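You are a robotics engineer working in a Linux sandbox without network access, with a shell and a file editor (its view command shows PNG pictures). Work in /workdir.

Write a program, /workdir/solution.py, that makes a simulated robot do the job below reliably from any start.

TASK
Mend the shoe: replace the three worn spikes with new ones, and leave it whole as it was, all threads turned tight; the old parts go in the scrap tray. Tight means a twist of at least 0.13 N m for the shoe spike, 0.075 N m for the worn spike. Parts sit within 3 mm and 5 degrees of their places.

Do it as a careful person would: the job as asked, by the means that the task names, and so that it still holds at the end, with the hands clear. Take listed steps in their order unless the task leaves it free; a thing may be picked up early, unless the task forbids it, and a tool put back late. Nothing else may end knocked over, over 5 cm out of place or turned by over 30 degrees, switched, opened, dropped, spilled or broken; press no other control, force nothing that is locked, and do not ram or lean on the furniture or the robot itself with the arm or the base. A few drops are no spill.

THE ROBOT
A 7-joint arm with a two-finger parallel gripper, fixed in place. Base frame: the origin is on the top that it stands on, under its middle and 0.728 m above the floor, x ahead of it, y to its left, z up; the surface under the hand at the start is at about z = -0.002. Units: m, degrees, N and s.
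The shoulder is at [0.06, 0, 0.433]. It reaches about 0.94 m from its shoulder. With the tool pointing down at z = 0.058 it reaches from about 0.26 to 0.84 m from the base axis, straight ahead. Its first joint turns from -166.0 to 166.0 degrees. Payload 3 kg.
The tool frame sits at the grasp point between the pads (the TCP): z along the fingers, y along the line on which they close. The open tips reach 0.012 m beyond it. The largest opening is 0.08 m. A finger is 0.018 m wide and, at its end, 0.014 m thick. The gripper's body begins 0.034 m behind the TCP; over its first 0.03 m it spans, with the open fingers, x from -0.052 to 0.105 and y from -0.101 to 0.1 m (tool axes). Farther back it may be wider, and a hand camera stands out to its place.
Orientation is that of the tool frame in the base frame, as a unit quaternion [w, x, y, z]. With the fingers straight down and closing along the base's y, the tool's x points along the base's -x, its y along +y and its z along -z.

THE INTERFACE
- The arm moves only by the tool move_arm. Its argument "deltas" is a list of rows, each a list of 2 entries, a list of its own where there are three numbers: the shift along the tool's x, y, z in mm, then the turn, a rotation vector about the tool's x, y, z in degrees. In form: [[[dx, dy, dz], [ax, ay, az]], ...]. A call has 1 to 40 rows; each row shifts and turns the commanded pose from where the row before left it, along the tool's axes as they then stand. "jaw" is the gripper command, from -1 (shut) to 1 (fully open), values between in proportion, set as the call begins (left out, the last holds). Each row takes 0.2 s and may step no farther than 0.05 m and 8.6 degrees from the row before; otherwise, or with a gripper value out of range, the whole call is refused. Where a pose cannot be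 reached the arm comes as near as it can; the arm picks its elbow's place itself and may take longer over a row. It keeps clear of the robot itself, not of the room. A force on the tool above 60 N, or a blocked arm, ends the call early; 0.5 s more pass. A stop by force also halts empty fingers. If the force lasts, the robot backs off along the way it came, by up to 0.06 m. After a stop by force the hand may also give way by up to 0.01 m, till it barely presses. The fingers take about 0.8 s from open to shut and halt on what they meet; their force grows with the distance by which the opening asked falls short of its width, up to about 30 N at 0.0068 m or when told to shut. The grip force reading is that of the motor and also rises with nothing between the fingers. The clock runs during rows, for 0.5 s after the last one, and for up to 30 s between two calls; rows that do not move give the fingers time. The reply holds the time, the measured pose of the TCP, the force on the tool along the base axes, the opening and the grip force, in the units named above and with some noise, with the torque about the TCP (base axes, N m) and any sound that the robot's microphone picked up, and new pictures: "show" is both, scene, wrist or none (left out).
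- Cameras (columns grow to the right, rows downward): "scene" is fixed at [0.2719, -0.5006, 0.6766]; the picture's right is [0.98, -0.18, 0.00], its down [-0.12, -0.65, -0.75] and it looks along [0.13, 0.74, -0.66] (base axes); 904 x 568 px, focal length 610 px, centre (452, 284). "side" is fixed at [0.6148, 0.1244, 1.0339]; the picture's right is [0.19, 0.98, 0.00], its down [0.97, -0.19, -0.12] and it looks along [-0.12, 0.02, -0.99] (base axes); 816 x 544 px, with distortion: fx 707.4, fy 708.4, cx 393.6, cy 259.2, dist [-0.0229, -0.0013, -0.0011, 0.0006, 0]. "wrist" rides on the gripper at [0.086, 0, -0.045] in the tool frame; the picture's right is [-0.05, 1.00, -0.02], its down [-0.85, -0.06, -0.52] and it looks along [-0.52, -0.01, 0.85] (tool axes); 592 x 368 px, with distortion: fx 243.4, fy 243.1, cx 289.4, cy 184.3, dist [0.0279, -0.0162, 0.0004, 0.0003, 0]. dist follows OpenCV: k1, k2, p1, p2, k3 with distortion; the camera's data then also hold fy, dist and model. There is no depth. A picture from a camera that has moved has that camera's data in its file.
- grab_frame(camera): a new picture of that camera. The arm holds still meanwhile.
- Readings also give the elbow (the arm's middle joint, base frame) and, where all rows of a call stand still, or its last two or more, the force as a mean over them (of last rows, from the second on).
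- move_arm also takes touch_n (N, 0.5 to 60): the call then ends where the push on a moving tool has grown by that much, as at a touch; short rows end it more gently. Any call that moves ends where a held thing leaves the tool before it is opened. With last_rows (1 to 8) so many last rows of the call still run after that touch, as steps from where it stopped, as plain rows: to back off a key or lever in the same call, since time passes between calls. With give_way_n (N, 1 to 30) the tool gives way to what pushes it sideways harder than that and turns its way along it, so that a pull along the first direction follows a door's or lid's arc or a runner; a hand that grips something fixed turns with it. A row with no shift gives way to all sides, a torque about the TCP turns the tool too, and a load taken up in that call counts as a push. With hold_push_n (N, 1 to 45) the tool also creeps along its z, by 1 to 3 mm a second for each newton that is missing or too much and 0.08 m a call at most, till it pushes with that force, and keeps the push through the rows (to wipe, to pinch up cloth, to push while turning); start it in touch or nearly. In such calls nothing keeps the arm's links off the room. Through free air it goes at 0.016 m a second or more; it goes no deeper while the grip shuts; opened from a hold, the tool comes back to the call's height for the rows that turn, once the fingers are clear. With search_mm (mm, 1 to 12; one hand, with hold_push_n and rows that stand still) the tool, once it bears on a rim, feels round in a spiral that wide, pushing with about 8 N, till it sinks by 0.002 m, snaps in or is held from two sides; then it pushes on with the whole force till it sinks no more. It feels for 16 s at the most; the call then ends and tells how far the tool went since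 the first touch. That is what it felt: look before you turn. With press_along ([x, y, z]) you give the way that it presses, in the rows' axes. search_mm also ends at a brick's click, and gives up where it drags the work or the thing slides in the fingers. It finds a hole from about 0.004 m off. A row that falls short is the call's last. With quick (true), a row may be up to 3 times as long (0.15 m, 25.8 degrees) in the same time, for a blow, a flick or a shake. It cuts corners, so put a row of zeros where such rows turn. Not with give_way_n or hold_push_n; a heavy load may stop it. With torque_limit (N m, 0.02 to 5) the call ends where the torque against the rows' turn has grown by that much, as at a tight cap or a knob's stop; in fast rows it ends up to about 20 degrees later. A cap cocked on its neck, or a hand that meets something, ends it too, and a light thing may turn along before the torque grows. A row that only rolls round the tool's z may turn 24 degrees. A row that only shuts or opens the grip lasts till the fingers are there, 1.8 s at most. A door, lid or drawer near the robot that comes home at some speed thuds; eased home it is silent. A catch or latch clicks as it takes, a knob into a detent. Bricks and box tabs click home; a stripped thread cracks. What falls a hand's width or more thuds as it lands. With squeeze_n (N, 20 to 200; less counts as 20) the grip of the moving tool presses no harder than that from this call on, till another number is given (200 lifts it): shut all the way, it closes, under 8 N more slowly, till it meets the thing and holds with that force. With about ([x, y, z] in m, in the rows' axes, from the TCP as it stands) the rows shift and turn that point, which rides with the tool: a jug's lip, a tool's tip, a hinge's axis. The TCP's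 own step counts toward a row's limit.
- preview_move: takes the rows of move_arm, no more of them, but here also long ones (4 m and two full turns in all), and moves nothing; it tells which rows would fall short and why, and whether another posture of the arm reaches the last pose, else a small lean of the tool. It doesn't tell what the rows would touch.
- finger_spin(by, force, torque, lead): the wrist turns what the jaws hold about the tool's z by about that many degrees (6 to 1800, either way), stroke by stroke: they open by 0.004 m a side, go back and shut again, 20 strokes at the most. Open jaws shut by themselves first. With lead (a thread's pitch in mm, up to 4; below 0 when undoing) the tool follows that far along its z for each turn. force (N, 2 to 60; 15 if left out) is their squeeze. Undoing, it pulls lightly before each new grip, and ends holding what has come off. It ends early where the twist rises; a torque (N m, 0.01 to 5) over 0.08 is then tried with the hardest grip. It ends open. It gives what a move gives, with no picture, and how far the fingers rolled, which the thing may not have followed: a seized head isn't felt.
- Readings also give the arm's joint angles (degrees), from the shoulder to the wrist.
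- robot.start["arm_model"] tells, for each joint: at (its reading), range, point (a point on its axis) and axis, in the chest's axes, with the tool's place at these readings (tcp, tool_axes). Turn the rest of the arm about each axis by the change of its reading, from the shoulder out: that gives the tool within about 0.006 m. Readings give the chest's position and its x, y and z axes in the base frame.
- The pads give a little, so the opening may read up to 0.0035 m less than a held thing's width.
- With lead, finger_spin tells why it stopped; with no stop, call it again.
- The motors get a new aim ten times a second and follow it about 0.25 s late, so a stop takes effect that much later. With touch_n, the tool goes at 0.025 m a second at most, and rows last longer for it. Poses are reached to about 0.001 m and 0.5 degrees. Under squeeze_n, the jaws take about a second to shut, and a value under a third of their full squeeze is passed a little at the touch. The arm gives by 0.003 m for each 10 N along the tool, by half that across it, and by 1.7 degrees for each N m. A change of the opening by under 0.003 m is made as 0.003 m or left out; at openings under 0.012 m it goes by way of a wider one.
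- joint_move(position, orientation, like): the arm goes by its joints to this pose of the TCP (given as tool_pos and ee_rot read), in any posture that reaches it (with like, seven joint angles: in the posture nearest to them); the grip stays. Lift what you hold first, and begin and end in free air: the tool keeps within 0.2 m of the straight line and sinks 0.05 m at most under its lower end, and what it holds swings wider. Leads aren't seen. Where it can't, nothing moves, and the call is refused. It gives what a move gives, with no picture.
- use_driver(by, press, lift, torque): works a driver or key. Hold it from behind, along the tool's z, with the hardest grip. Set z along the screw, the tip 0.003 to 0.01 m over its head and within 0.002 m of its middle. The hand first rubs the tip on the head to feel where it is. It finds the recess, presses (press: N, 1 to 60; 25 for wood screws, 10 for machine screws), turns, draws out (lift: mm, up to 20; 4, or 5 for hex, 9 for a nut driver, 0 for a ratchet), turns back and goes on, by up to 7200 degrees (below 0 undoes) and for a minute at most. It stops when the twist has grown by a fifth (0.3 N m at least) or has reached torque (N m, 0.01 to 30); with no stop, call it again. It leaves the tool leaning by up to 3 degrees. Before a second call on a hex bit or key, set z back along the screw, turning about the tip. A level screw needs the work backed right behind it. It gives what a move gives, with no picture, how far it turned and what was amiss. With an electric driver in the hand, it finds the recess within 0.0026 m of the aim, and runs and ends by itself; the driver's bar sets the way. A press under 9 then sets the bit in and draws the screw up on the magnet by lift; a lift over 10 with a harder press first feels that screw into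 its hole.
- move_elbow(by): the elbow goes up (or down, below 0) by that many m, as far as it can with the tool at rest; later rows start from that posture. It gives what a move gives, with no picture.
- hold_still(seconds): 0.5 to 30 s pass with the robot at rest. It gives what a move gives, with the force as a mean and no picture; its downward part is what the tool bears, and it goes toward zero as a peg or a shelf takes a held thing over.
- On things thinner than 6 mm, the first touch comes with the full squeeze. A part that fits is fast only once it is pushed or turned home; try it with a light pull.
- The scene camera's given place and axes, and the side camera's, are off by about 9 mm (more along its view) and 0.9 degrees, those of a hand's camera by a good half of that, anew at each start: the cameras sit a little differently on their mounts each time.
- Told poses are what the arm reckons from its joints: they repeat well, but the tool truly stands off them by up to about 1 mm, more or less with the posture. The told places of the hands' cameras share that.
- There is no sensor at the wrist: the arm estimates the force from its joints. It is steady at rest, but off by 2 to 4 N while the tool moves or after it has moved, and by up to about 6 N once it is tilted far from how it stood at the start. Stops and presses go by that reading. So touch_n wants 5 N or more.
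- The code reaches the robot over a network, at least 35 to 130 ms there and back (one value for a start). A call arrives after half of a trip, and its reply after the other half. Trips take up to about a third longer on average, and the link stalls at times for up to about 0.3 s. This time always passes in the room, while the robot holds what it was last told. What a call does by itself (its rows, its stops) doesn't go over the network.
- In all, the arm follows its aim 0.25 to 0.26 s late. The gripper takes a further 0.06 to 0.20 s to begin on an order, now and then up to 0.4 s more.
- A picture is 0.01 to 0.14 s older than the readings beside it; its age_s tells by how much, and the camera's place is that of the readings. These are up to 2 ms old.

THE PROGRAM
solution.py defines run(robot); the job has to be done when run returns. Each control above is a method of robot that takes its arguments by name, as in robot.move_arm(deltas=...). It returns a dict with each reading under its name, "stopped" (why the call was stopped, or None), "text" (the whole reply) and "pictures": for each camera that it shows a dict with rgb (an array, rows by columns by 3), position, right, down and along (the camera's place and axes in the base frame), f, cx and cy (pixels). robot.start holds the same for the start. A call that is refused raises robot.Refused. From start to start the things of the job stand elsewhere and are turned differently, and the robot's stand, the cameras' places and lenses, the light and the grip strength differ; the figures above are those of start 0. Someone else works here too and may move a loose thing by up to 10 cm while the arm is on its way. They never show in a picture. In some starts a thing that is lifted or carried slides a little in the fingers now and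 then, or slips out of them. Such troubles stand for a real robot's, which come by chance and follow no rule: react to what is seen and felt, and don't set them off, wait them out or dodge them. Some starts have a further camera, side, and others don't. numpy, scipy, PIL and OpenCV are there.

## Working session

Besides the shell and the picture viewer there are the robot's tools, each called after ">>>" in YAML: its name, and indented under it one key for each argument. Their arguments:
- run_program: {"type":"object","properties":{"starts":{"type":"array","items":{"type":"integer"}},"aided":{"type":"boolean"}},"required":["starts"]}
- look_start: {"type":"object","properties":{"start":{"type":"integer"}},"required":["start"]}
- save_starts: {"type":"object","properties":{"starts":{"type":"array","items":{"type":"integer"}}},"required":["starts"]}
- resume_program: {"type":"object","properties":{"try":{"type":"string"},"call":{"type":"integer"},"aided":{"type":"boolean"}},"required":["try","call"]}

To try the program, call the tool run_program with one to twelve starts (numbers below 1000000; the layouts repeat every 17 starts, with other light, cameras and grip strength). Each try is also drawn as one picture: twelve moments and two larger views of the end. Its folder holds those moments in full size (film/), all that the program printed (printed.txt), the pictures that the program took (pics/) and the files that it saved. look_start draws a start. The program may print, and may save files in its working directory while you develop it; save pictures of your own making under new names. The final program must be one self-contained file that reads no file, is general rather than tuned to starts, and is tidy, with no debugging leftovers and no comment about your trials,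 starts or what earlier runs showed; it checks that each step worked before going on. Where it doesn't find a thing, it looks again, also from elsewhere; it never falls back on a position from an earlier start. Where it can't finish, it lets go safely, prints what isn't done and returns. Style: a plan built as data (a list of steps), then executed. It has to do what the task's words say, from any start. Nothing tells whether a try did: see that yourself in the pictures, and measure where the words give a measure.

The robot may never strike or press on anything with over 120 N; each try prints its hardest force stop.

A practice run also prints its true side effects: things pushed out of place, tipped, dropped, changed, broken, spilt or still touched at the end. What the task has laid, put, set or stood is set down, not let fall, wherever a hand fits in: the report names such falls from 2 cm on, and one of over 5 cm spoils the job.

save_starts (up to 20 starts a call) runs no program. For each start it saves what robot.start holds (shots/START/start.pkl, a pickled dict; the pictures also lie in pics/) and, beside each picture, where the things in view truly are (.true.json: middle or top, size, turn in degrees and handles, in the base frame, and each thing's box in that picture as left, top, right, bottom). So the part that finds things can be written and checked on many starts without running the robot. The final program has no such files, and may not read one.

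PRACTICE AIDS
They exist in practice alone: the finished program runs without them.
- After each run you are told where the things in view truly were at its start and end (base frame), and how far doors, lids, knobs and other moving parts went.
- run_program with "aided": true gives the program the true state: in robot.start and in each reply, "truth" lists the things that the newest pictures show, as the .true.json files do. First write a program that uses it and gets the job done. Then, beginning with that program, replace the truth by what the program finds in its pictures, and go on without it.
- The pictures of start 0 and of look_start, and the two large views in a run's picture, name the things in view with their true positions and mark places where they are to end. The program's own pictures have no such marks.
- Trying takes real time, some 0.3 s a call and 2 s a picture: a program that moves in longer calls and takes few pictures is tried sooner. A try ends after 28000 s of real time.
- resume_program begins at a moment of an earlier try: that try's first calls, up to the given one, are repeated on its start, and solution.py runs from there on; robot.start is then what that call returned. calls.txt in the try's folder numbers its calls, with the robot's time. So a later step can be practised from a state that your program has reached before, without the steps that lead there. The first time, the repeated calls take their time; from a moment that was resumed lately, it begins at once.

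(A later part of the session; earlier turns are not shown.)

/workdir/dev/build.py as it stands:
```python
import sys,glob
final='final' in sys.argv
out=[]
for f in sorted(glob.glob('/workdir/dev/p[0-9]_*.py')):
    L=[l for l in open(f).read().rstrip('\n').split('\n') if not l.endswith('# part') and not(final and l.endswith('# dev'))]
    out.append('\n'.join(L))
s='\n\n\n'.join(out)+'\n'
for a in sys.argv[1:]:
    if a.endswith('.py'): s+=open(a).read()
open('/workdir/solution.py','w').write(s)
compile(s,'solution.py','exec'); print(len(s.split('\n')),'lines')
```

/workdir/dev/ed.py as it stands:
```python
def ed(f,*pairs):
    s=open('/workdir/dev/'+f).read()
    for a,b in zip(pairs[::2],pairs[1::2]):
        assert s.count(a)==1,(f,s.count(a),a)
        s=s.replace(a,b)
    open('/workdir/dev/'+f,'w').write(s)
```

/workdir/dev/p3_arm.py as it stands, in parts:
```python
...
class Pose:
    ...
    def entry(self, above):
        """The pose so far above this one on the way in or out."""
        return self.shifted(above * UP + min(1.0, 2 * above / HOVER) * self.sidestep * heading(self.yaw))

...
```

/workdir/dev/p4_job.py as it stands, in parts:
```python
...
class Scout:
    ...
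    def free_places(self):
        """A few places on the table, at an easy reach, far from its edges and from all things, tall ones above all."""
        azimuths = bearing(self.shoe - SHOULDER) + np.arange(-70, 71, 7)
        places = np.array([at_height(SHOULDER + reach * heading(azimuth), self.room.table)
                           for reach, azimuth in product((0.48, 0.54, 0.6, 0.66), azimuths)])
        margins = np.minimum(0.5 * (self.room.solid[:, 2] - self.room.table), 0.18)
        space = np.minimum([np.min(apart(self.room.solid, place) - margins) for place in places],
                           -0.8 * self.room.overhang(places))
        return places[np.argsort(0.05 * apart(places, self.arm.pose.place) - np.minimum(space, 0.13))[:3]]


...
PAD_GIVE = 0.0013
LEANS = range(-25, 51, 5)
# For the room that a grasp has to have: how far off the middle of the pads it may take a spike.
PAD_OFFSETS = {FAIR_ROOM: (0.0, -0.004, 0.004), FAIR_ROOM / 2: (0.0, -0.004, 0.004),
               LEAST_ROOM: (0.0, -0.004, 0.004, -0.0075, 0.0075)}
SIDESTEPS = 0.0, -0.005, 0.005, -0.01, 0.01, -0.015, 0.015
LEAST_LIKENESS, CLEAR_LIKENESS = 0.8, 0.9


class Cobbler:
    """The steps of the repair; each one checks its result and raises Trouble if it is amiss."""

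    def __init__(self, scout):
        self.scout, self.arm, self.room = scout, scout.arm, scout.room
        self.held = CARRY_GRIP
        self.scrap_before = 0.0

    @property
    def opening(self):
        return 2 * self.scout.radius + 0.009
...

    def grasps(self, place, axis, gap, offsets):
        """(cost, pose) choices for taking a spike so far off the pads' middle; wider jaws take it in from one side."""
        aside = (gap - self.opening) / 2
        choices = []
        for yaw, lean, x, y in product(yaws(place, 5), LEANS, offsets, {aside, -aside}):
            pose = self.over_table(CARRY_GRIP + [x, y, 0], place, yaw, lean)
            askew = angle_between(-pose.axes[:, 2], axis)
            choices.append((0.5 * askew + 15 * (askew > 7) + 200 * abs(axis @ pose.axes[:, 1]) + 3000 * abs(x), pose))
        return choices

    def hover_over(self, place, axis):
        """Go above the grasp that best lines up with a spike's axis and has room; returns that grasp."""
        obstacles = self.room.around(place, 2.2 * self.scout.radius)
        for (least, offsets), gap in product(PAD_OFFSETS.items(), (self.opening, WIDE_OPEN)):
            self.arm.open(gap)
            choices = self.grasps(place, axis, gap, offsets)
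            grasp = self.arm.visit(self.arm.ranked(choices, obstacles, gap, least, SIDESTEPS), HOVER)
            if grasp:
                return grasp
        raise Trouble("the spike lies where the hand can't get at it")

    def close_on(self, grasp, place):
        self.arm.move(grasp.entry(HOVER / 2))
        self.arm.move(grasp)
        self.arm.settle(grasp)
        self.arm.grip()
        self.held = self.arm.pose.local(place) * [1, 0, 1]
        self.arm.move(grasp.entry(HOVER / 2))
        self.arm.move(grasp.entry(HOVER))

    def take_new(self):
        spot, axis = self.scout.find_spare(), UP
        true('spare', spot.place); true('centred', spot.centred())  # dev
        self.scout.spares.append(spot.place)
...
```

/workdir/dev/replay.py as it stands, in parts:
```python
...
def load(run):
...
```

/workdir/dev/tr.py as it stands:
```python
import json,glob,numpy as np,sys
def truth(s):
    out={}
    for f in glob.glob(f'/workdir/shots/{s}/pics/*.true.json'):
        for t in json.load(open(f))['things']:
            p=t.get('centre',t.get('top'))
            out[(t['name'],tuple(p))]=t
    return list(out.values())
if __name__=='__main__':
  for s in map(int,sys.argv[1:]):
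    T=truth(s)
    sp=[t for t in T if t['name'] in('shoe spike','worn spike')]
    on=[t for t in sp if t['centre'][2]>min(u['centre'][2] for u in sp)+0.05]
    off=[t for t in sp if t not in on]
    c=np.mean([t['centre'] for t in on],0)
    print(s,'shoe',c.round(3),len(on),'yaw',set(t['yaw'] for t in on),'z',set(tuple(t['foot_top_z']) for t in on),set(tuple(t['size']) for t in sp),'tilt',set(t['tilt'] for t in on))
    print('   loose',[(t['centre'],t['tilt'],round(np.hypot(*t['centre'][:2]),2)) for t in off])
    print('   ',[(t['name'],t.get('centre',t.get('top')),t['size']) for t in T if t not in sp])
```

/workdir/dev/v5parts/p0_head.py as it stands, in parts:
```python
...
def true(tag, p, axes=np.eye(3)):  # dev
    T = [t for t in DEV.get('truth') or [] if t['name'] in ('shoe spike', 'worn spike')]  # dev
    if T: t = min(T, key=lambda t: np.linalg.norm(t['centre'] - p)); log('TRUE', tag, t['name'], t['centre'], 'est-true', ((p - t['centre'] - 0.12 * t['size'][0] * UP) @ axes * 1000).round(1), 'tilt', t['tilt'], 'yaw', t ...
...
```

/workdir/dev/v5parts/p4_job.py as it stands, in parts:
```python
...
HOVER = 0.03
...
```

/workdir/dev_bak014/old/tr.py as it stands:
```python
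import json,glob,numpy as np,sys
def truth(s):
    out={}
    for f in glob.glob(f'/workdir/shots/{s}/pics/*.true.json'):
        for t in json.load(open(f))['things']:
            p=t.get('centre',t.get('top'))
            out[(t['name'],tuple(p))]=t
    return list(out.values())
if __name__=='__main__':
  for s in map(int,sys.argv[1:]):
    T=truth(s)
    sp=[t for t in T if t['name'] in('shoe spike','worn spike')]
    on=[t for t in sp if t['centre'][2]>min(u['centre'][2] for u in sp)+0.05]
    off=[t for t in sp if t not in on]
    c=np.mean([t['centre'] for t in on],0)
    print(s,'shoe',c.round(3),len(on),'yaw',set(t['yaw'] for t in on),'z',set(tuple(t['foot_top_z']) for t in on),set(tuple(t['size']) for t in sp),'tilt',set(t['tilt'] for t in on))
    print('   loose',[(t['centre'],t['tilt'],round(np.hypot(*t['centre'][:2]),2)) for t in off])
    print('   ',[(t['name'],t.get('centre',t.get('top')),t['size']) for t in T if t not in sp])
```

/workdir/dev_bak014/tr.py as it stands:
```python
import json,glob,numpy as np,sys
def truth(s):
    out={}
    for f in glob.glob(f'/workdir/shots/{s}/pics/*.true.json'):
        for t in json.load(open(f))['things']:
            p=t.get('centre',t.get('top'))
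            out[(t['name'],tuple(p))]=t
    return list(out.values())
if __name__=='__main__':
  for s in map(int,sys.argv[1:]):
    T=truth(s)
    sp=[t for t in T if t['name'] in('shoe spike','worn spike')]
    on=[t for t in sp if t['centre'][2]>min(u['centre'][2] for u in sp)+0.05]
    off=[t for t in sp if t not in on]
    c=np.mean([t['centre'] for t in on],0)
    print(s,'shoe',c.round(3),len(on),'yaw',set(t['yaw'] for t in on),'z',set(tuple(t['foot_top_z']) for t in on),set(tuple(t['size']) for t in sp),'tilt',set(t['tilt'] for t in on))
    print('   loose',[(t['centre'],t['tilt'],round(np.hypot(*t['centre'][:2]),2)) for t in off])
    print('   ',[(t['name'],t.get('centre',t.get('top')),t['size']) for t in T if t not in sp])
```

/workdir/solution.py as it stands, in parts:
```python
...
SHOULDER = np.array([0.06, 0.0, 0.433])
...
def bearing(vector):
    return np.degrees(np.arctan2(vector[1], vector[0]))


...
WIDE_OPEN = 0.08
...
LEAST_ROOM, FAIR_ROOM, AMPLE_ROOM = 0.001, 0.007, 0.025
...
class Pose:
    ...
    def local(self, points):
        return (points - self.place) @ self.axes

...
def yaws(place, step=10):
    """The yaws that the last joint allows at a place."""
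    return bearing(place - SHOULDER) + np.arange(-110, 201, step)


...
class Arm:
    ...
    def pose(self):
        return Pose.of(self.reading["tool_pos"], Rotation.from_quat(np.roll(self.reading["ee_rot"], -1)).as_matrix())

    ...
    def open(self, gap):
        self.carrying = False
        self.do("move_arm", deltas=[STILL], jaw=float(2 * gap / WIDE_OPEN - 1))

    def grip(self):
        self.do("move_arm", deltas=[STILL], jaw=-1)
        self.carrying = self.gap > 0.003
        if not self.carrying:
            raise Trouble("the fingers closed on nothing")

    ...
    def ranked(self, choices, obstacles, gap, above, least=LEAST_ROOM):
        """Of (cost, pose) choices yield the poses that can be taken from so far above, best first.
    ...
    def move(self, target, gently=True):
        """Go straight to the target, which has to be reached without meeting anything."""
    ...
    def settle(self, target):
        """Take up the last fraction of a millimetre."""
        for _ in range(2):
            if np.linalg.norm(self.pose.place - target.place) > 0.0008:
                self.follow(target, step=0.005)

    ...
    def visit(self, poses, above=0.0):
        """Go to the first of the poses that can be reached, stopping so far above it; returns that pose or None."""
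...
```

```bash
cd /workdir/dev; cat > /tmp/e.py <<'E'
from ed import ed
ed('p4_job.py',
'''LEANS = range(-25, 51, 5)
# For the room that a grasp has to have: how far off the middle of the pads it may take a spike.
PAD_OFFSETS = {FAIR_ROOM: (0.0, -0.004, 0.004), FAIR_ROOM / 2: (0.0, -0.004, 0.004),
               LEAST_ROOM: (0.0, -0.004, 0.004, -0.0075, 0.0075)}
SIDESTEPS = 0.0, -0.005, 0.005, -0.01, 0.01, -0.015, 0.015
LEAST_LIKENESS, CLEAR_LIKENESS = 0.8, 0.9
''','''LEAST_LIKENESS, CLEAR_LIKENESS = 0.8, 0.9
LEANS, SMALL_LEANS = range(-25, 51, 5), range(-10, 11, 5)
MID_PAD, WHOLE_PAD = (0.0, -0.004, 0.004), (0.0, -0.004, 0.004, -0.0075, 0.0075)
SIDESTEPS = 0.0, -0.005, 0.005, -0.01, 0.01, -0.015, 0.015
# The kinds of grasp for a loose spike, the surest first. Wide jaws stand off to one side and sweep the spike in.
GraspKind = namedtuple("GraspKind", "room wide offsets leans")
GRASP_KINDS = [GraspKind(FAIR_ROOM, False, MID_PAD, LEANS),
               GraspKind(FAIR_ROOM, True, MID_PAD, SMALL_LEANS),
               GraspKind(FAIR_ROOM / 2, False, MID_PAD, LEANS),
               GraspKind(FAIR_ROOM / 2, True, MID_PAD, SMALL_LEANS),
               GraspKind(LEAST_ROOM, False, WHOLE_PAD, LEANS),
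               GraspKind(LEAST_ROOM, True, WHOLE_PAD, LEANS)]
''',
'''    def grasps(self, place, axis, gap, offsets):
        """(cost, pose) choices for taking a spike so far off the pads' middle; wider jaws take it in from one side."""
''','''    def grasps(self, place, axis, gap, kind):
        """(cost, pose) choices for taking a spike with a kind of grasp."""
''',
'product(yaws(place, 5), LEANS, offsets, {aside, -aside})','product(yaws(place, 5), kind.leans, kind.offsets, {aside, -aside})',
'''        for (least, offsets), gap in product(PAD_OFFSETS.items(), (self.opening, WIDE_OPEN)):
            self.arm.open(gap)
            choices = self.grasps(place, axis, gap, offsets)
            grasp = self.arm.visit(self.arm.ranked(choices, obstacles, gap, least, SIDESTEPS), HOVER)
''','''        for kind in GRASP_KINDS:
            gap = WIDE_OPEN if kind.wide else self.opening
            self.arm.open(gap)
            choices = self.grasps(place, axis, gap, kind)
            grasp = self.arm.visit(self.arm.ranked(choices, obstacles, gap, kind.room, SIDESTEPS), HOVER)
''',
'''    def close_on(self, grasp, place):
        self.arm.move(grasp.entry(HOVER / 2))
        self.arm.move(grasp)
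        self.arm.settle(grasp)
        self.arm.grip()
        self.held = self.arm.pose.local(place) * [1, 0, 1]
        self.arm.move(grasp.entry(HOVER / 2))
        self.arm.move(grasp.entry(HOVER))
''','''    def close_on(self, grasp, place):
        """Go in, grip the spike at a place and, with or without it, come out by the same way."""
        self.arm.move(grasp.entry(HOVER / 2))
        self.arm.move(grasp)
        self.arm.settle(grasp)
        try:
            self.arm.grip()
            self.held = self.arm.pose.local(place) * [1, 0, 1]
        finally:
            self.arm.move(grasp.entry(HOVER / 2))
            self.arm.move(grasp.entry(HOVER))
''',
'azimuths = bearing(self.shoe - SHOULDER) + np.arange(-70, 71, 7)','azimuths = np.unique(np.clip(bearing(self.shoe - SHOULDER) + np.arange(-70, 71, 7), -105, 105))')
E
PYTHONPATH=.:$PYTHONPATH python /tmp/e.py && python build.py final && awk 'length>120' ../solution.py; grep -nE '[^.]log\(|DEV|truth|pickle' ../solution.py; python -m pyflakes ../solution.py 2>&1 | head; wc -l ../solution.py; cp ../solution.py final_v6.py; diff final_v5.py final_v6.py
```

```text
1682 lines
python3.13: No module named pyflakes
1681 ../solution.py
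500a501,502
> # How deep the shoe reaches under its foremost spike, and how it tapers toward the tip.
> TOE_DEPTH, TAPER = 0.047, 0.55
589a592
>         self.middle = self.toe = None
597c600
<     def begin(self, views, middle, table=0.0, sole=NO_POINTS):
---
>     def begin(self, views, middle, table=0.0, sole=NO_POINTS, toe=None):
599a603
>         self.middle, self.toe = middle, toe
633c637,646
<         self.solid = np.vstack([self.fixed, columns(self.tops, self.table)])
---
>         self.solid = self.obstacles(self.tops)
> 
>     def obstacles(self, tops):
>         """The fixed things and the space under the tops, but for the hollow under the shoe's toe."""
>         points = columns(tops, self.table)
>         if self.toe is not None:
>             underside = self.toe[2] - TOE_DEPTH + TAPER * (apart(points, self.middle) - apart(self.toe, self.middle))
>             hollow = (apart(points, self.toe) < 0.04) & (points[:, 2] > self.table + 0.03)
>             points[hollow, 2] = np.maximum(points[:, 2], underside)[hollow]
>         return np.vstack([self.fixed, points])
638c651
<         points = np.vstack([self.fixed, columns(self.tops[~own], self.table)])
---
>         points = self.obstacles(self.tops[~own])
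662a676
> HOVER = 0.03
674a689
>     A pose under an overhang is entered from a place that lies off it by its sidestep, along heading(yaw).
679a695
>     sidestep: float = 0.0
716a733,736
>     def entry(self, above):
>         """The pose so far above this one on the way in or out."""
>         return self.shifted(above * UP + min(1.0, 2 * above / HOVER) * self.sidestep * heading(self.yaw))
> 
880,881c900,909
<     def ranked(self, choices, obstacles, gap, above, least=LEAST_ROOM):
<         """Of (cost, pose) choices yield the poses that can be taken from so far above, best first.
---
>     def best_entry(self, pose, obstacles, gap, least, sidesteps):
>         """The pose with the sidestep that leaves it the most room, and that room; None if not above the least."""
>         most, best = self.clearance(pose, obstacles, gap), None
>         for option in (replace(pose, sidestep=sidestep) for sidestep in sidesteps):
>             if most <= least:
>                 break
>             room = min(most, *(self.hand_clearance(option.entry(HOVER / n), obstacles, gap) for n in (1, 2, 4)))
>             if room > least:
>                 best, least = (option, room), room + 0.001
>         return best
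883,884c911,912
<         A millimetre of missing room costs 1.
<         """
---
>     def ranked(self, choices, obstacles, gap, least=LEAST_ROOM, sidesteps=(0.0,)):
>         """Of (cost, pose) choices yield the possible poses, best first; a millimetre of missing room costs 1."""
894,897c922,923
<                 room = self.clearance(pose, obstacles, gap)
<                 if least < room < AMPLE_ROOM:
<                     room = min(room, *(self.hand_clearance(pose.raised(z), obstacles, gap) for z in (above / 2, above)))
<                 if room <= least:
---
>                 entry = self.best_entry(pose, obstacles, gap, least, sidesteps)
>                 if entry is None:
898a925
>                 pose, room = entry
1066c1093
<             self.aim, end = pose, pose.raised(above)
---
>             self.aim, end = pose, pose.entry(above)
1075,1077c1102,1104
<     def reach(self, choices, obstacles, gap, above):
<         """Go so far above the best of the (cost, pose) choices; returns that pose."""
<         pose = self.visit(self.ranked(choices, obstacles, gap, above), above)
---
>     def reach(self, choices, obstacles, gap):
>         """Hover over the best of the (cost, pose) choices; returns that pose."""
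>         pose = self.visit(self.ranked(choices, obstacles, gap), HOVER)
1086d1112
< HOVER = 0.03
1177a1204,1209
>     @property
>     def toe(self):
>         """The foremost seat: it lies farthest from those of the heel, which stand apart from the rest."""
>         heel = max(self.seats, key=lambda seat: np.median(apart(self.seats, seat)))
>         return max(self.seats, key=lambda seat: apart(seat, heel))
> 
1200c1232
<         self.room.begin(views, self.shoe, table, self.sole(views))
---
>         self.room.begin(views, self.shoe, table, self.sole(views), self.toe)
1211c1243
<         pose = self.arm.reach(choices, self.room.around(place, 0.06), 0.0, HOVER)
---
>         pose = self.arm.reach(choices, self.room.around(place, 0.06), 0.0)
1283c1315
<         azimuths = bearing(self.shoe - SHOULDER) + np.arange(-70, 71, 7)
---
>         azimuths = np.unique(np.clip(bearing(self.shoe - SHOULDER) + np.arange(-70, 71, 7), -105, 105))
1301,1303d1332
< LEANS = range(-25, 51, 5)
< # For the room that a grasp has to have: how far off the middle of the pads it may take a spike.
< PAD_OFFSETS = {FAIR_ROOM: (0.0, -0.004, 0.004), LEAST_ROOM: (0.0, -0.004, 0.004, -0.0075, 0.0075)}
1304a1334,1344
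> LEANS, SMALL_LEANS = range(-25, 51, 5), range(-10, 11, 5)
> MID_PAD, WHOLE_PAD = (0.0, -0.004, 0.004), (0.0, -0.004, 0.004, -0.0075, 0.0075)
> SIDESTEPS = 0.0, -0.005, 0.005, -0.01, 0.01, -0.015, 0.015
> # The kinds of grasp for a loose spike, the surest first. Wide jaws stand off to one side and sweep the spike in.
> GraspKind = namedtuple("GraspKind", "room wide offsets leans")
> GRASP_KINDS = [GraspKind(FAIR_ROOM, False, MID_PAD, LEANS),
>                GraspKind(FAIR_ROOM, True, MID_PAD, SMALL_LEANS),
>                GraspKind(FAIR_ROOM / 2, False, MID_PAD, LEANS),
>                GraspKind(FAIR_ROOM / 2, True, MID_PAD, SMALL_LEANS),
>                GraspKind(LEAST_ROOM, False, WHOLE_PAD, LEANS),
>                GraspKind(LEAST_ROOM, True, WHOLE_PAD, LEANS)]
1468,1469c1508,1509
<     def grasps(self, place, axis, gap, offsets):
<         """(cost, pose) choices for taking a spike so far off the pads' middle; wider jaws take it in from one side."""
---
>     def grasps(self, place, axis, gap, kind):
>         """(cost, pose) choices for taking a spike with a kind of grasp."""
1472c1512
<         for yaw, lean, x, y in product(yaws(place, 5), LEANS, offsets, {aside, -aside}):
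---
>         for yaw, lean, x, y in product(yaws(place, 5), kind.leans, kind.offsets, {aside, -aside}):
1481c1521,1522
<         for (least, offsets), gap in product(PAD_OFFSETS.items(), (self.opening, WIDE_OPEN)):
---
>         for kind in GRASP_KINDS:
>             gap = WIDE_OPEN if kind.wide else self.opening
1483,1484c1524,1525
<             choices = self.grasps(place, axis, gap, offsets)
<             grasp = self.arm.visit(self.arm.ranked(choices, obstacles, gap, HOVER, least), HOVER)
---
>             choices = self.grasps(place, axis, gap, kind)
>             grasp = self.arm.visit(self.arm.ranked(choices, obstacles, gap, kind.room, SIDESTEPS), HOVER)
1490c1531,1532
<         self.arm.move(grasp.raised(HOVER / 2))
---
>         """Go in, grip the spike at a place and, with or without it, come out by the same way."""
>         self.arm.move(grasp.entry(HOVER / 2))
1493,1495c1535,1540
<         self.arm.grip()
<         self.held = self.arm.pose.local(place) * [1, 0, 1]
<         self.arm.move(grasp.raised(HOVER))
---
>         try:
>             self.arm.grip()
>             self.held = self.arm.pose.local(place) * [1, 0, 1]
>         finally:
>             self.arm.move(grasp.entry(HOVER / 2))
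>             self.arm.move(grasp.entry(HOVER))
1510c1555,1556
<         self.close_on(self.over_table(grasp.local(spot.place), place, grasp.yaw, grasp.lean), place)
---
>         aimed = self.over_table(grasp.local(spot.place), place, grasp.yaw, grasp.lean)
>         self.close_on(replace(grasp, place=aimed.place), place)
1539c1585
<         pose = self.arm.reach(choices, self.room.solid, self.opening, HOVER)
---
>         pose = self.arm.reach(choices, self.room.solid, self.opening)
1560c1606
<         pose = self.arm.reach(choices, obstacles, self.opening, HOVER)
---
>         pose = self.arm.reach(choices, obstacles, self.opening)
```

```bash
cd /workdir; python - <<'E'
import json,glob,numpy as np
for s in range(17):
    fs=glob.glob(f'shots/{s}/pics/*.true.json')+glob.glob(f'shots/{s}/*.true.json')
    az=set()
    for f in fs:
        d=json.load(open(f))
        d=d if isinstance(d,list) else d.get('things',d)
        for t in d:
            if any(k in t['name'] for k in('spike','tray')):
                c=t.get('centre') or t.get('top') or t.get('middle')
                az.add(round(float(np.degrees(np.arctan2(c[1],c[0]-0.06)))))
    print(s,min(az) if az else None,max(az) if az else None)
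E
```

```text
0 -24 36
1 -38 21
2 -86 -32
3 12 70
4 29 77
5 37 85
6 58 95
7 27 82
8 20 73
9 43 87
10 4 59
11 25 93
12 18 58
13 32 80
14 50 75
15 14 53
16 -28 25
```

>>> run_program:
  starts: [9010,9011,9012,9013,9015,9016,9018,9020,9022,9023,9024,9026]
  aided: false

```text
start 9010: the program ran to its end; ended at 1076 s after 528 calls; force stops 0; side effects: none; picture: runs/048_start9010/film.png
truly, at the start (base frame, m): shoe spike middle [0.456, 0.077, 0.126], turned -140.0 degrees; shoe spike middle [0.403, -0.151, 0.004], turned 35.0 degrees; shoe spike middle [0.503, 0.085, 0.126], turned -140.0 degrees; shoe spike middle [0.507, 0.15, 0.126], turned -140.0 degrees; shoe spike middle [0.536, 0.115, 0.126], turned -140.0 degrees; shoe spike middle [0.329, 0.197, 0.004], turned -67.0 degrees; shoe spike middle [0.339, 0.119, 0.004], turned -105.0 degrees; worn spike middle [0.593, 0.22, 0.126], turned -140.0 degrees; worn spike middle [0.471, 0.123, 0.126], turned -140.0 degrees; worn spike middle [0.621, 0.187, 0.126], turned -140.0 degrees; spike scrap top [0.669, 0.345, 0.001], turned -130.0 degrees; spike block middle [0.379, -0.016, 0.004], turned -84.0 degrees
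truly, at the end (base frame, m): shoe spike middle [0.456, 0.077, 0.126], turned -140.0 degrees; shoe spike middle [0.471, 0.123, 0.126], turned 132.0 degrees; shoe spike middle [0.503, 0.085, 0.126], turned -140.0 degrees; shoe spike middle [0.507, 0.15, 0.126], turned -140.0 degrees; shoe spike middle [0.536, 0.115, 0.126], turned -139.0 degrees; shoe spike middle [0.621, 0.187, 0.126], turned -28.0 degrees; shoe spike middle [0.593, 0.22, 0.126], turned -19.0 degrees; worn spike middle [0.67, 0.345, 0.008], turned -52.0 degrees; worn spike middle [0.646, 0.332, 0.008], turned -107.0 degrees; worn spike middle [0.683, 0.368, 0.008], turned -91.0 degrees; spike scrap top [0.67, 0.345, 0.001], turned -130.0 degrees; spike block middle [0.379, -0.016, 0.004], turned -84.0 degrees
The shoe is mended.

start 9011: the program ran to its end; ended at 1369 s after 768 calls; force stops 0; side effects: none; picture: runs/048_start9011/film.png
truly, at the start (base frame, m): shoe spike middle [0.331, -0.208, -0.001], turned -14.0 degrees; shoe spike middle [0.616, -0.196, 0.152], turned -50.0 degrees; shoe spike middle [0.553, -0.309, -0.001], turned -73.0 degrees; shoe spike middle [0.581, -0.151, 0.152], turned -50.0 degrees; shoe spike middle [0.843, -0.07, -0.001], turned 154.0 degrees; shoe spike middle [0.493, -0.043, 0.152], turned -50.0 degrees; shoe spike middle [0.534, -0.008, 0.152], turned -50.0 degrees; worn spike middle [0.673, -0.215, 0.152], turned -50.0 degrees; worn spike middle [0.626, -0.113, 0.152], turned -50.0 degrees; worn spike middle [0.664, -0.155, 0.152], turned -50.0 degrees; spike scrap top [0.404, 0.134, -0.004], turned -34.0 degrees
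truly, at the end (base frame, m): shoe spike middle [0.664, -0.155, 0.152], turned 35.0 degrees; shoe spike middle [0.616, -0.196, 0.152], turned -50.0 degrees; shoe spike middle [0.673, -0.215, 0.152], turned -158.0 degrees; shoe spike middle [0.581, -0.151, 0.152], turned -50.0 degrees; shoe spike middle [0.626, -0.113, 0.152], turned 176.0 degrees; shoe spike middle [0.493, -0.043, 0.152], turned -49.0 degrees; shoe spike middle [0.534, -0.008, 0.152], turned -50.0 degrees; worn spike middle [0.419, 0.162, 0.004], turned 49.0 degrees; worn spike middle [0.404, 0.134, 0.004], turned 18.0 degrees; worn spike middle [0.389, 0.107, 0.004], turned 35.0 degrees; spike scrap top [0.404, 0.134, -0.004], turned -34.0 degrees; spike block middle [0.755, -0.369, -0.001], turned 67.0 degrees
start new spike 3 in its thread: the spike slipped out of the fingers
start new spike 3 in its thread: the spike slipped out of the fingers
The shoe is mended.

start 9012: the program ran to its end; ended at 1077 s after 544 calls; force stops 0; side effects: none; picture: runs/048_start9012/film.png
truly, at the start (base frame, m): shoe spike middle [0.353, -0.521, 0.131], turned -84.0 degrees; shoe spike middle [0.552, -0.647, 0.003], turned -140.0 degrees; shoe spike middle [0.375, -0.475, 0.131], turned -84.0 degrees; shoe spike middle [0.319, -0.434, 0.131], turned -84.0 degrees; shoe spike middle [0.084, -0.332, 0.003], turned 27.0 degrees; shoe spike middle [0.308, -0.318, 0.131], turned -84.0 degrees; shoe spike middle [0.274, -0.565, 0.003], turned 101.0 degrees; worn spike middle [0.322, -0.481, 0.131], turned -84.0 degrees; worn spike middle [0.367, -0.429, 0.131], turned -84.0 degrees; worn spike middle [0.352, -0.313, 0.131], turned -84.0 degrees; spike scrap top [0.407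, -0.219, 0.0], turned -105.0 degrees; scrap tray middle [0.407, -0.219, 0.007], turned -105.0 degrees
truly, at the end (base frame, m): 
The shoe is mended.

start 9013: the program ran to its end; ended at 1149 s after 583 calls; force stops 0; side effects: none; picture: runs/048_start9013/film.png
truly, at the start (base frame, m): shoe spike middle [0.559, 0.289, 0.138], turned 6.0 degrees; shoe spike middle [0.443, 0.083, 0.003], turned -72.0 degrees; shoe spike middle [0.511, 0.312, 0.138], turned 6.0 degrees; shoe spike middle [0.705, 0.421, 0.003], turned -147.0 degrees; shoe spike middle [0.461, 0.305, 0.138], turned 6.0 degrees; shoe spike middle [0.511, 0.491, 0.003], turned 95.0 degrees; shoe spike middle [0.338, 0.289, 0.138], turned 6.0 degrees; worn spike middle [0.517, 0.257, 0.138], turned 6.0 degrees; worn spike middle [0.467, 0.253, 0.138], turned 6.0 degrees; worn spike middle [0.343, 0.242, 0.138], turned 6.0 degrees; spike scrap top [0.172, 0.314, 0.0], turned -30.0 degrees
truly, at the end (base frame, m): shoe spike middle [0.559, 0.289, 0.138], turned 7.0 degrees; shoe spike middle [0.467, 0.253, 0.138], turned -2.0 degrees; shoe spike middle [0.511, 0.312, 0.138], turned 7.0 degrees; shoe spike middle [0.517, 0.257, 0.138], turned -100.0 degrees; shoe spike middle [0.461, 0.305, 0.138], turned 6.0 degrees; shoe spike middle [0.343, 0.242, 0.138], turned 110.0 degrees; shoe spike middle [0.338, 0.289, 0.138], turned 7.0 degrees; worn spike middle [0.186, 0.338, 0.007], turned 50.0 degrees; worn spike middle [0.158, 0.289, 0.007], turned -144.0 degrees; worn spike middle [0.172, 0.314, 0.007], turned 89.0 degrees; spike scrap top [0.172, 0.314, 0.0], turned -30.0 degrees; spike block middle [0.687, 0.275, 0.003], turned 143.0 degrees; paperback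 middle [0.934, 0.378, 0.082], turned -177.0 degrees
start new spike 1 in its thread: the new spike is not where it was expected
The shoe is mended.

start 9015: the program ran to its end; ended at 1185 s after 614 calls; force stops 0; side effects: none; picture: runs/048_start9015/film.png
truly, at the start (base frame, m): shoe spike middle [0.288, 0.354, 0.152], turned -97.0 degrees; shoe spike middle [0.264, 0.408, 0.152], turned -97.0 degrees; shoe spike middle [0.325, 0.401, 0.152], turned -97.0 degrees; shoe spike middle [0.413, 0.431, 0.003], turned -111.0 degrees; shoe spike middle [0.101, 0.506, 0.003], turned -155.0 degrees; shoe spike middle [0.429, 0.274, 0.003], turned 143.0 degrees; shoe spike middle [0.344, 0.592, 0.152], turned -97.0 degrees; worn spike middle [0.291, 0.598, 0.152], turned -97.0 degrees; worn spike middle [0.273, 0.463, 0.152], turned -97.0 degrees; worn spike middle [0.33, 0.456, 0.152], turned -97.0 degrees; spike scrap top [0.162, 0.654, -0.001], turned 134.0 degrees; stored wine bottle middle [0.626, 0.388, 0.149], turned -154.0 degrees
truly, at the end (base frame, m): shoe spike middle [0.288, 0.354, 0.152], turned -97.0 degrees; shoe spike middle [0.264, 0.408, 0.152], turned -97.0 degrees; shoe spike middle [0.325, 0.401, 0.152], turned -97.0 degrees; shoe spike middle [0.291, 0.598, 0.152], turned -50.0 degrees; shoe spike middle [0.273, 0.463, 0.152], turned -28.0 degrees; shoe spike middle [0.33, 0.456, 0.152], turned -72.0 degrees; shoe spike middle [0.344, 0.592, 0.152], turned -96.0 degrees; worn spike middle [0.189, 0.639, 0.007], turned 53.0 degrees; worn spike middle [0.134, 0.671, 0.007], turned -133.0 degrees; worn spike middle [0.162, 0.655, 0.007], turned -144.0 degrees; spike scrap top [0.162, 0.654, -0.001],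 turned 134.0 degrees; lid middle [0.251, 0.858, 0.184], turned -36.0 degrees; air freshener can middle [0.251, 0.858, 0.092], turned -36.0 degrees; scrap tray middle [0.162, 0.654, 0.007], turned 134.0 degrees; stored wine bottle middle [0.626, 0.388, 0.149], turned -154.0 degrees
start new spike 3 in its thread: the spike slipped out of the fingers
start new spike 3 in its thread: the spike lies where the hand can't get at it
The shoe is mended.

start 9016: the program ran to its end; ended at 1074 s after 532 calls; force stops 0; side effects: none; picture: runs/048_start9016/film.png
truly, at the start (base frame, m): shoe spike middle [0.199, 0.34, 0.141], turned -131.0 degrees; shoe spike middle [0.209, 0.396, 0.141], turned -131.0 degrees; shoe spike middle [0.073, 0.351, 0.0], turned -63.0 degrees; shoe spike middle [0.244, 0.433, 0.141], turned -131.0 degrees; shoe spike middle [0.034, 0.323, 0.0], turned -144.0 degrees; shoe spike middle [0.179, 0.266, 0.0], turned -146.0 degrees; shoe spike middle [0.369, 0.497, 0.141], turned -131.0 degrees; worn spike middle [0.331, 0.529, 0.141], turned -131.0 degrees; worn spike middle [0.253, 0.357, 0.141], turned -131.0 degrees; worn spike middle [0.285, 0.398, 0.141], turned -131.0 degrees; spike scrap top [0.414, 0.636, -0.004], turned -140.0 degrees; spike block middle [0.13, 0.182, 0.0], turned 19.0 degrees
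truly, at the end (base frame, m): shoe spike middle [0.199, 0.34, 0.141], turned -131.0 degrees; shoe spike middle [0.209, 0.396, 0.141], turned -130.0 degrees; shoe spike middle [0.285, 0.398, 0.141], turned 49.0 degrees; shoe spike middle [0.244, 0.433, 0.141], turned -130.0 degrees; shoe spike middle [0.331, 0.529, 0.141], turned 99.0 degrees; shoe spike middle [0.253, 0.357, 0.141], turned -78.0 degrees; shoe spike middle [0.369, 0.497, 0.141], turned -130.0 degrees; worn spike middle [0.413, 0.635, 0.004], turned 40.0 degrees; worn spike middle [0.399, 0.663, 0.004], turned -63.0 degrees; worn spike middle [0.44, 0.65, 0.004], turned 42.0 degrees; spike scrap top [0.414, 0.636, -0.004], turned -140.0 degrees; spike block middle [0.13, 0.182, 0.0], turned 19.0 degrees
The shoe is mended.

start 9018: the program ran to its end; ended at 1105 s after 557 calls; force stops 0; side effects: none; picture: runs/048_start9018/film.png
truly, at the start (base frame, m): shoe spike middle [0.362, 0.359, 0.133], turned -90.0 degrees; shoe spike middle [0.335, 0.404, 0.133], turned -90.0 degrees; shoe spike middle [0.389, 0.403, 0.133], turned -90.0 degrees; shoe spike middle [0.337, 0.452, 0.133], turned -90.0 degrees; shoe spike middle [0.281, 0.503, 0.003], turned -108.0 degrees; shoe spike middle [0.251, 0.168, 0.003], turned 69.0 degrees; shoe spike middle [0.441, 0.14, 0.003], turned 180.0 degrees; worn spike middle [0.387, 0.451, 0.133], turned -90.0 degrees; worn spike middle [0.34, 0.571, 0.133], turned -90.0 degrees; worn spike middle [0.386, 0.57, 0.133], turned -90.0 degrees; spike scrap top [0.281, 0.74, -0.001], turned -83.0 degrees; spike block middle [0.377, 0.248, 0.002], turned 56.0 degrees
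truly, at the end (base frame, m): shoe spike middle [0.362, 0.359, 0.133], turned -90.0 degrees; shoe spike middle [0.335, 0.404, 0.133], turned -90.0 degrees; shoe spike middle [0.389, 0.403, 0.133], turned -89.0 degrees; shoe spike middle [0.337, 0.452, 0.133], turned -90.0 degrees; shoe spike middle [0.387, 0.451, 0.133], turned 94.0 degrees; shoe spike middle [0.386, 0.57, 0.133], turned 115.0 degrees; shoe spike middle [0.34, 0.571, 0.133], turned -26.0 degrees; worn spike middle [0.281, 0.713, 0.006], turned -156.0 degrees; worn spike middle [0.254, 0.742, 0.006], turned 108.0 degrees; worn spike middle [0.282, 0.742, 0.006], turned 157.0 degrees; spike scrap top [0.282, 0.742, -0.001], turned -83.0 degrees; spike block middle [0.377, 0.248, 0.002], turned 56.0 degrees
The shoe is mended.

start 9020: the program ran to its end; ended at 1325 s after 637 calls; force stops 0; side effects: none; picture: runs/048_start9020/film.png
truly, at the start (base frame, m): shoe spike middle [0.349, 0.219, 0.136], turned -95.0 degrees; shoe spike middle [0.325, 0.267, 0.136], turned -95.0 degrees; shoe spike middle [0.54, 0.427, 0.001], turned -55.0 degrees; shoe spike middle [0.332, 0.316, 0.136], turned -95.0 degrees; shoe spike middle [0.487, 0.028, 0.001], turned -57.0 degrees; shoe spike middle [0.272, 0.215, 0.001], turned 168.0 degrees; shoe spike middle [0.392, 0.435, 0.136], turned -95.0 degrees; worn spike middle [0.344, 0.439, 0.136], turned -95.0 degrees; worn spike middle [0.383, 0.312, 0.136], turned -95.0 degrees; worn spike middle [0.381, 0.262, 0.136], turned -95.0 degrees; spike scrap top [0.419, 0.6, -0.002], turned -75.0 degrees
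truly, at the end (base frame, m): shoe spike middle [0.349, 0.219, 0.136], turned -94.0 degrees; shoe spike middle [0.325, 0.267, 0.136], turned -94.0 degrees; shoe spike middle [0.383, 0.312, 0.136], turned -71.0 degrees; shoe spike middle [0.332, 0.316, 0.136], turned -95.0 degrees; shoe spike middle [0.344, 0.439, 0.136], turned 75.0 degrees; shoe spike middle [0.381, 0.262, 0.136], turned -115.0 degrees; shoe spike middle [0.392, 0.435, 0.136], turned -95.0 degrees; worn spike middle [0.42, 0.602, 0.005], turned -97.0 degrees; worn spike middle [0.405, 0.626, 0.005], turned -13.0 degrees; worn spike middle [0.434, 0.577, 0.005], turned -12.0 degrees; spike scrap top [0.419, 0.601, -0.002], turned -75.0 degrees; scrap tray middle [0.419, 0.601, 0.005], turned -75.0 degrees
start new spike 1 in its thread: the new spike is not where it was expected
The shoe is mended.

start 9022: the program ran to its end; ended at 1061 s after 511 calls; force stops 0; side effects: none; picture: runs/048_start9022/film.png
truly, at the start (base frame, m): shoe spike middle [0.739, 0.375, 0.004], turned 114.0 degrees; shoe spike middle [0.455, 0.289, 0.141], turned -2.0 degrees; shoe spike middle [0.516, 0.173, 0.004], turned 105.0 degrees; shoe spike middle [0.405, 0.293, 0.141], turned -2.0 degrees; shoe spike middle [0.406, 0.346, 0.141], turned -2.0 degrees; shoe spike middle [0.279, 0.3, 0.141], turned -2.0 degrees; shoe spike middle [0.74, 0.216, 0.004], turned -129.0 degrees; worn spike middle [0.503, 0.316, 0.141], turned -2.0 degrees; worn spike middle [0.457, 0.346, 0.141], turned -2.0 degrees; worn spike middle [0.281, 0.348, 0.141], turned -2.0 degrees; spike scrap top [0.35, 0.149, 0.001], turned -71.0 degrees; scrap tray middle [0.35, 0.149, 0.008], turned -71.0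 degrees
truly, at the end (base frame, m): shoe spike middle [0.457, 0.346, 0.141], turned -173.0 degrees; shoe spike middle [0.455, 0.289, 0.141], turned -2.0 degrees; shoe spike middle [0.281, 0.348, 0.141], turned 170.0 degrees; shoe spike middle [0.405, 0.293, 0.141], turned -1.0 degrees; shoe spike middle [0.406, 0.346, 0.141], turned 0.0 degrees; shoe spike middle [0.279, 0.3, 0.141], turned -1.0 degrees; shoe spike middle [0.503, 0.316, 0.141], turned 16.0 degrees; worn spike middle [0.352, 0.177, 0.008], turned 74.0 degrees; worn spike middle [0.325, 0.135, 0.008], turned -23.0 degrees; worn spike middle [0.351, 0.15, 0.008], turned 5.0 degrees; spike scrap top [0.35, 0.149, 0.001], turned -71.0 degrees; scrap tray middle [0.35, 0.149, 0.008], turned -71.0 degrees; spike block middle [0.663, 0.259, 0.004], turned 90.0 degrees
The shoe is mended.

start 9023: the program ran to its end; ended at 1142 s after 533 calls; force stops 0; side effects: none; picture: runs/048_start9023/film.png
truly, at the start (base frame, m): shoe spike middle [0.548, 0.431, 0.146], turned 6.0 degrees; shoe spike middle [0.654, 0.554, 0.004], turned 105.0 degrees; shoe spike middle [0.437, 0.543, 0.004], turned 154.0 degrees; shoe spike middle [0.452, 0.393, 0.146], turned 6.0 degrees; shoe spike middle [0.446, 0.447, 0.146], turned 6.0 degrees; shoe spike middle [0.323, 0.381, 0.146], turned 6.0 degrees; shoe spike middle [0.479, 0.598, 0.004], turned 64.0 degrees; worn spike middle [0.504, 0.397, 0.146], turned 6.0 degrees; worn spike middle [0.498, 0.455, 0.146], turned 6.0 degrees; worn spike middle [0.318, 0.431, 0.146], turned 6.0 degrees; spike scrap top [0.132, 0.414, 0.001], turned 22.0 degrees; scrap tray middle [0.132, 0.414, 0.009], turned 22.0 degrees; lid middle [-0.135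, 0.632, 0.209], turned -17.0 degrees
truly, at the end (base frame, m): shoe spike middle [0.548, 0.431, 0.146], turned 7.0 degrees; shoe spike middle [0.498, 0.455, 0.146], turned 35.0 degrees; shoe spike middle [0.504, 0.397, 0.146], turned 4.0 degrees; shoe spike middle [0.452, 0.393, 0.146], turned 8.0 degrees; shoe spike middle [0.446, 0.447, 0.146], turned 7.0 degrees; shoe spike middle [0.323, 0.381, 0.146], turned 6.0 degrees; shoe spike middle [0.318, 0.431, 0.146], turned 137.0 degrees; worn spike middle [0.147, 0.39, 0.009], turned 104.0 degrees; worn spike middle [0.117, 0.441, 0.009], turned 94.0 degrees; worn spike middle [0.132, 0.415, 0.009], turned 63.0 degrees; spike scrap top [0.132, 0.415, 0.001], turned 22.0 degrees; spike block middle [0.66, 0.376, 0.022], turned 147.0 degrees
start new spike 3 in its thread: the arm did not get to its place (out of reach)
The shoe is mended.

start 9024: the program ran to its end; ended at 1218 s after 609 calls; force stops 0; side effects: none; picture: runs/048_start9024/film.png
truly, at the start (base frame, m): shoe spike middle [0.243, 0.699, 0.004], turned -81.0 degrees; shoe spike middle [0.24, 0.388, 0.132], turned -134.0 degrees; shoe spike middle [0.278, 0.35, 0.132], turned -134.0 degrees; shoe spike middle [0.274, 0.42, 0.132], turned -134.0 degrees; shoe spike middle [0.171, 0.309, 0.004], turned -179.0 degrees; shoe spike middle [0.289, 0.272, 0.004], turned 39.0 degrees; shoe spike middle [0.391, 0.472, 0.132], turned -134.0 degrees; worn spike middle [0.228, 0.338, 0.132], turned -134.0 degrees; worn spike middle [0.358, 0.503, 0.132], turned -134.0 degrees; worn spike middle [0.31, 0.386, 0.132], turned -134.0 degrees; spike scrap top [0.5, 0.627, 0.001], turned -134.0 degrees; spike block middle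 [0.114, 0.22, 0.003], turned -80.0 degrees
truly, at the end (base frame, m): shoe spike middle [0.358, 0.503, 0.132], turned 32.0 degrees; shoe spike middle [0.24, 0.388, 0.132], turned -134.0 degrees; shoe spike middle [0.278, 0.35, 0.132], turned -134.0 degrees; shoe spike middle [0.274, 0.42, 0.132], turned -134.0 degrees; shoe spike middle [0.228, 0.338, 0.132], turned 114.0 degrees; shoe spike middle [0.31, 0.386, 0.132], turned 165.0 degrees; shoe spike middle [0.391, 0.472, 0.132], turned -133.0 degrees; worn spike middle [0.514, 0.604, 0.007], turned 11.0 degrees; worn spike middle [0.501, 0.629, 0.007], turned 136.0 degrees; worn spike middle [0.476, 0.615, 0.007], turned -85.0 degrees; spike scrap top [0.501, 0.629, 0.001], turned -134.0 degrees; scrap tray middle [0.501, 0.629, 0.007], turned -134.0 degrees
The shoe is mended.

start 9026: the program ran to its end; ended at 1101 s after 563 calls; force stops 0; side effects: none; picture: runs/048_start9026/film.png
truly, at the start (base frame, m): shoe spike middle [0.351, -0.155, 0.005], turned -120.0 degrees; shoe spike middle [0.42, 0.104, 0.145], turned -140.0 degrees; shoe spike middle [0.457, 0.06, 0.145], turned -140.0 degrees; shoe spike middle [0.388, -0.045, 0.005], turned 162.0 degrees; shoe spike middle [0.495, 0.095, 0.145], turned -140.0 degrees; shoe spike middle [0.265, -0.081, 0.005], turned 125.0 degrees; shoe spike middle [0.592, 0.179, 0.145], turned -140.0 degrees; worn spike middle [0.402, 0.051, 0.145], turned -140.0 degrees; worn spike middle [0.461, 0.136, 0.145], turned -140.0 degrees; worn spike middle [0.56, 0.217, 0.145], turned -140.0 degrees; spike scrap top [0.755, 0.319, 0.001], turned -97.0 degrees
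truly, at the end (base frame, m): shoe spike middle [0.56, 0.217, 0.145], turned -32.0 degrees; shoe spike middle [0.42, 0.104, 0.145], turned -139.0 degrees; shoe spike middle [0.457, 0.06, 0.145], turned -140.0 degrees; shoe spike middle [0.461, 0.136, 0.145], turned -75.0 degrees; shoe spike middle [0.495, 0.095, 0.145], turned -140.0 degrees; shoe spike middle [0.402, 0.051, 0.145], turned -175.0 degrees; shoe spike middle [0.592, 0.179, 0.145], turned -140.0 degrees; worn spike middle [0.757, 0.291, 0.009], turned -163.0 degrees; worn spike middle [0.758, 0.351, 0.009], turned 174.0 degrees; worn spike middle [0.727, 0.32, 0.009], turned 66.0 degrees; spike scrap top [0.756, 0.32, 0.001], turned -97.0 degrees; scrap tray middle [0.756, 0.32, 0.009], turned -97.0 degrees
The shoe is mended.
```

```bash
cd /workdir; md5sum solution.py dev/final_v6.py runs/048_start9012/solution.py; cat /tmp/tr.py; ls runs/048_start9012 runs/048_start9012/film; ls runs/048_start9012/pics | tail -5; tail -5 runs/048_start9012/calls.txt; cat dev/replay.py
```

```text
5483e8af534bcca33684200358eb63e2  solution.py
5483e8af534bcca33684200358eb63e2  dev/final_v6.py
5483e8af534bcca33684200358eb63e2  runs/048_start9012/solution.py
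import json,glob,numpy as np,cv2
run='runs/037_start7006'
P=np.array([0.407,-0.219,0.007])
out=[]
for j in sorted(glob.glob(run+'/pics/*_wrist.json')):
    c=json.load(open(j))
    R=np.array([c['right'],c['down'],c['along']]);q=R@(P-np.array(c['position']))
    if q[2]<=0: continue
    u,v=c['cx']+c['f']*q[0]/q[2],c['cy']+c['f']*q[1]/q[2]
    if 80<u<510 and 60<v<300 and q[2]<0.4 and np.hypot(*(P[:2]-np.array(c['position'])[:2]))<0.13:
        im=cv2.imread(j[:-4]+'png');p=cv2.resize(cv2.getRectSubPix(im,(120,120),(u,v)),(240,240),interpolation=cv2.INTER_CUBIC)
        cv2.putText(p,j.split('/')[-1][:3],(3,16),0,0.55,(255,255,255),2);out.append(p)
out=out[-10:]
while len(out)%5: out.append(np.zeros_like(out[0]))
cv2.imwrite('view/tray7006.png',np.vstack([np.hstack(out[i:i+5]) for i in range(0,len(out),5)]))
runs/048_start9012:
calls.txt
film
film.png
pics
printed.txt
solution.py

runs/048_start9012/film:
00_0s.png
01_28s.png
02_50s.png
03_150s.png
04_206s.png
05_261s.png
06_330s.png
07_423s.png
08_530s.png
09_733s.png
10_902s.png
11_1077s.png
562_wrist.png
575_wrist.json
575_wrist.png
589_wrist.json
589_wrist.png
540 1073.2 s move_arm
541 1073.9 s move_arm
542 1074.0 s grab_frame
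543 1075.7 s move_arm
544 1077.2 s move_arm
from p4_job import *
import glob, json, pickle
def load(run):
    st=pickle.load(open(f'../shots/{run[9:]}/start.pkl','rb'))
    class R: start=st
    arm=Arm(R,Room([p['position'] for n,p in st['pictures'].items() if n!='wrist']))
    v0=View(st['pictures']['wrist']); rel=arm.pose.axes.T@v0.axes; V=[]
    for f in sorted(glob.glob(f'../runs/{run}/pics/*_wrist.png'))[1:]:
        p=json.load(open(f[:-3]+'json')); p['rgb']=cv2.imread(f)[...,::-1]
        v=View(p); T=v.axes@rel.T; v.pose=Pose.of(v.place-T@arm.camera,T); gap=0.08 if len(V)<19 else 0.0 if len(V)<25 else 0.032
        fb=np.vstack([corners([(-0.012,0.012),(gap/2-0.002,gap/2+0.017),(0.018,)]),corners([(-0.014,0.014),(gap/2-0.002,gap/2+0.03),(-0.04,)])])
        for s in (1,-1): v.hide(v.pose.carry(fb*[1,s,1]))
        V.append(v)
    return Scout(arm),V
def replay(run,felt):
    s,V=load(run); high,over,close=V[:6],V[6:14],V[14:19]
    seen=[b for v in high for b in sole_blobs(v)]; s.set_mount(rough_mount(seen),V)
    s.shoe=np.median([m.place for m in spots(seen,SOLE_HEIGHTS,0.016,3)],0)
    marks=s.on_sole(high+over); s.set_mount(calibrate(marks),V); s.shoe=np.mean([m.place for m in marks],0)
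    s.chart([high,over,close],s.on_sole(V[:19]),felt); s.set_mount(s.arm.mount,V); s.overview=over
    return s,V
```

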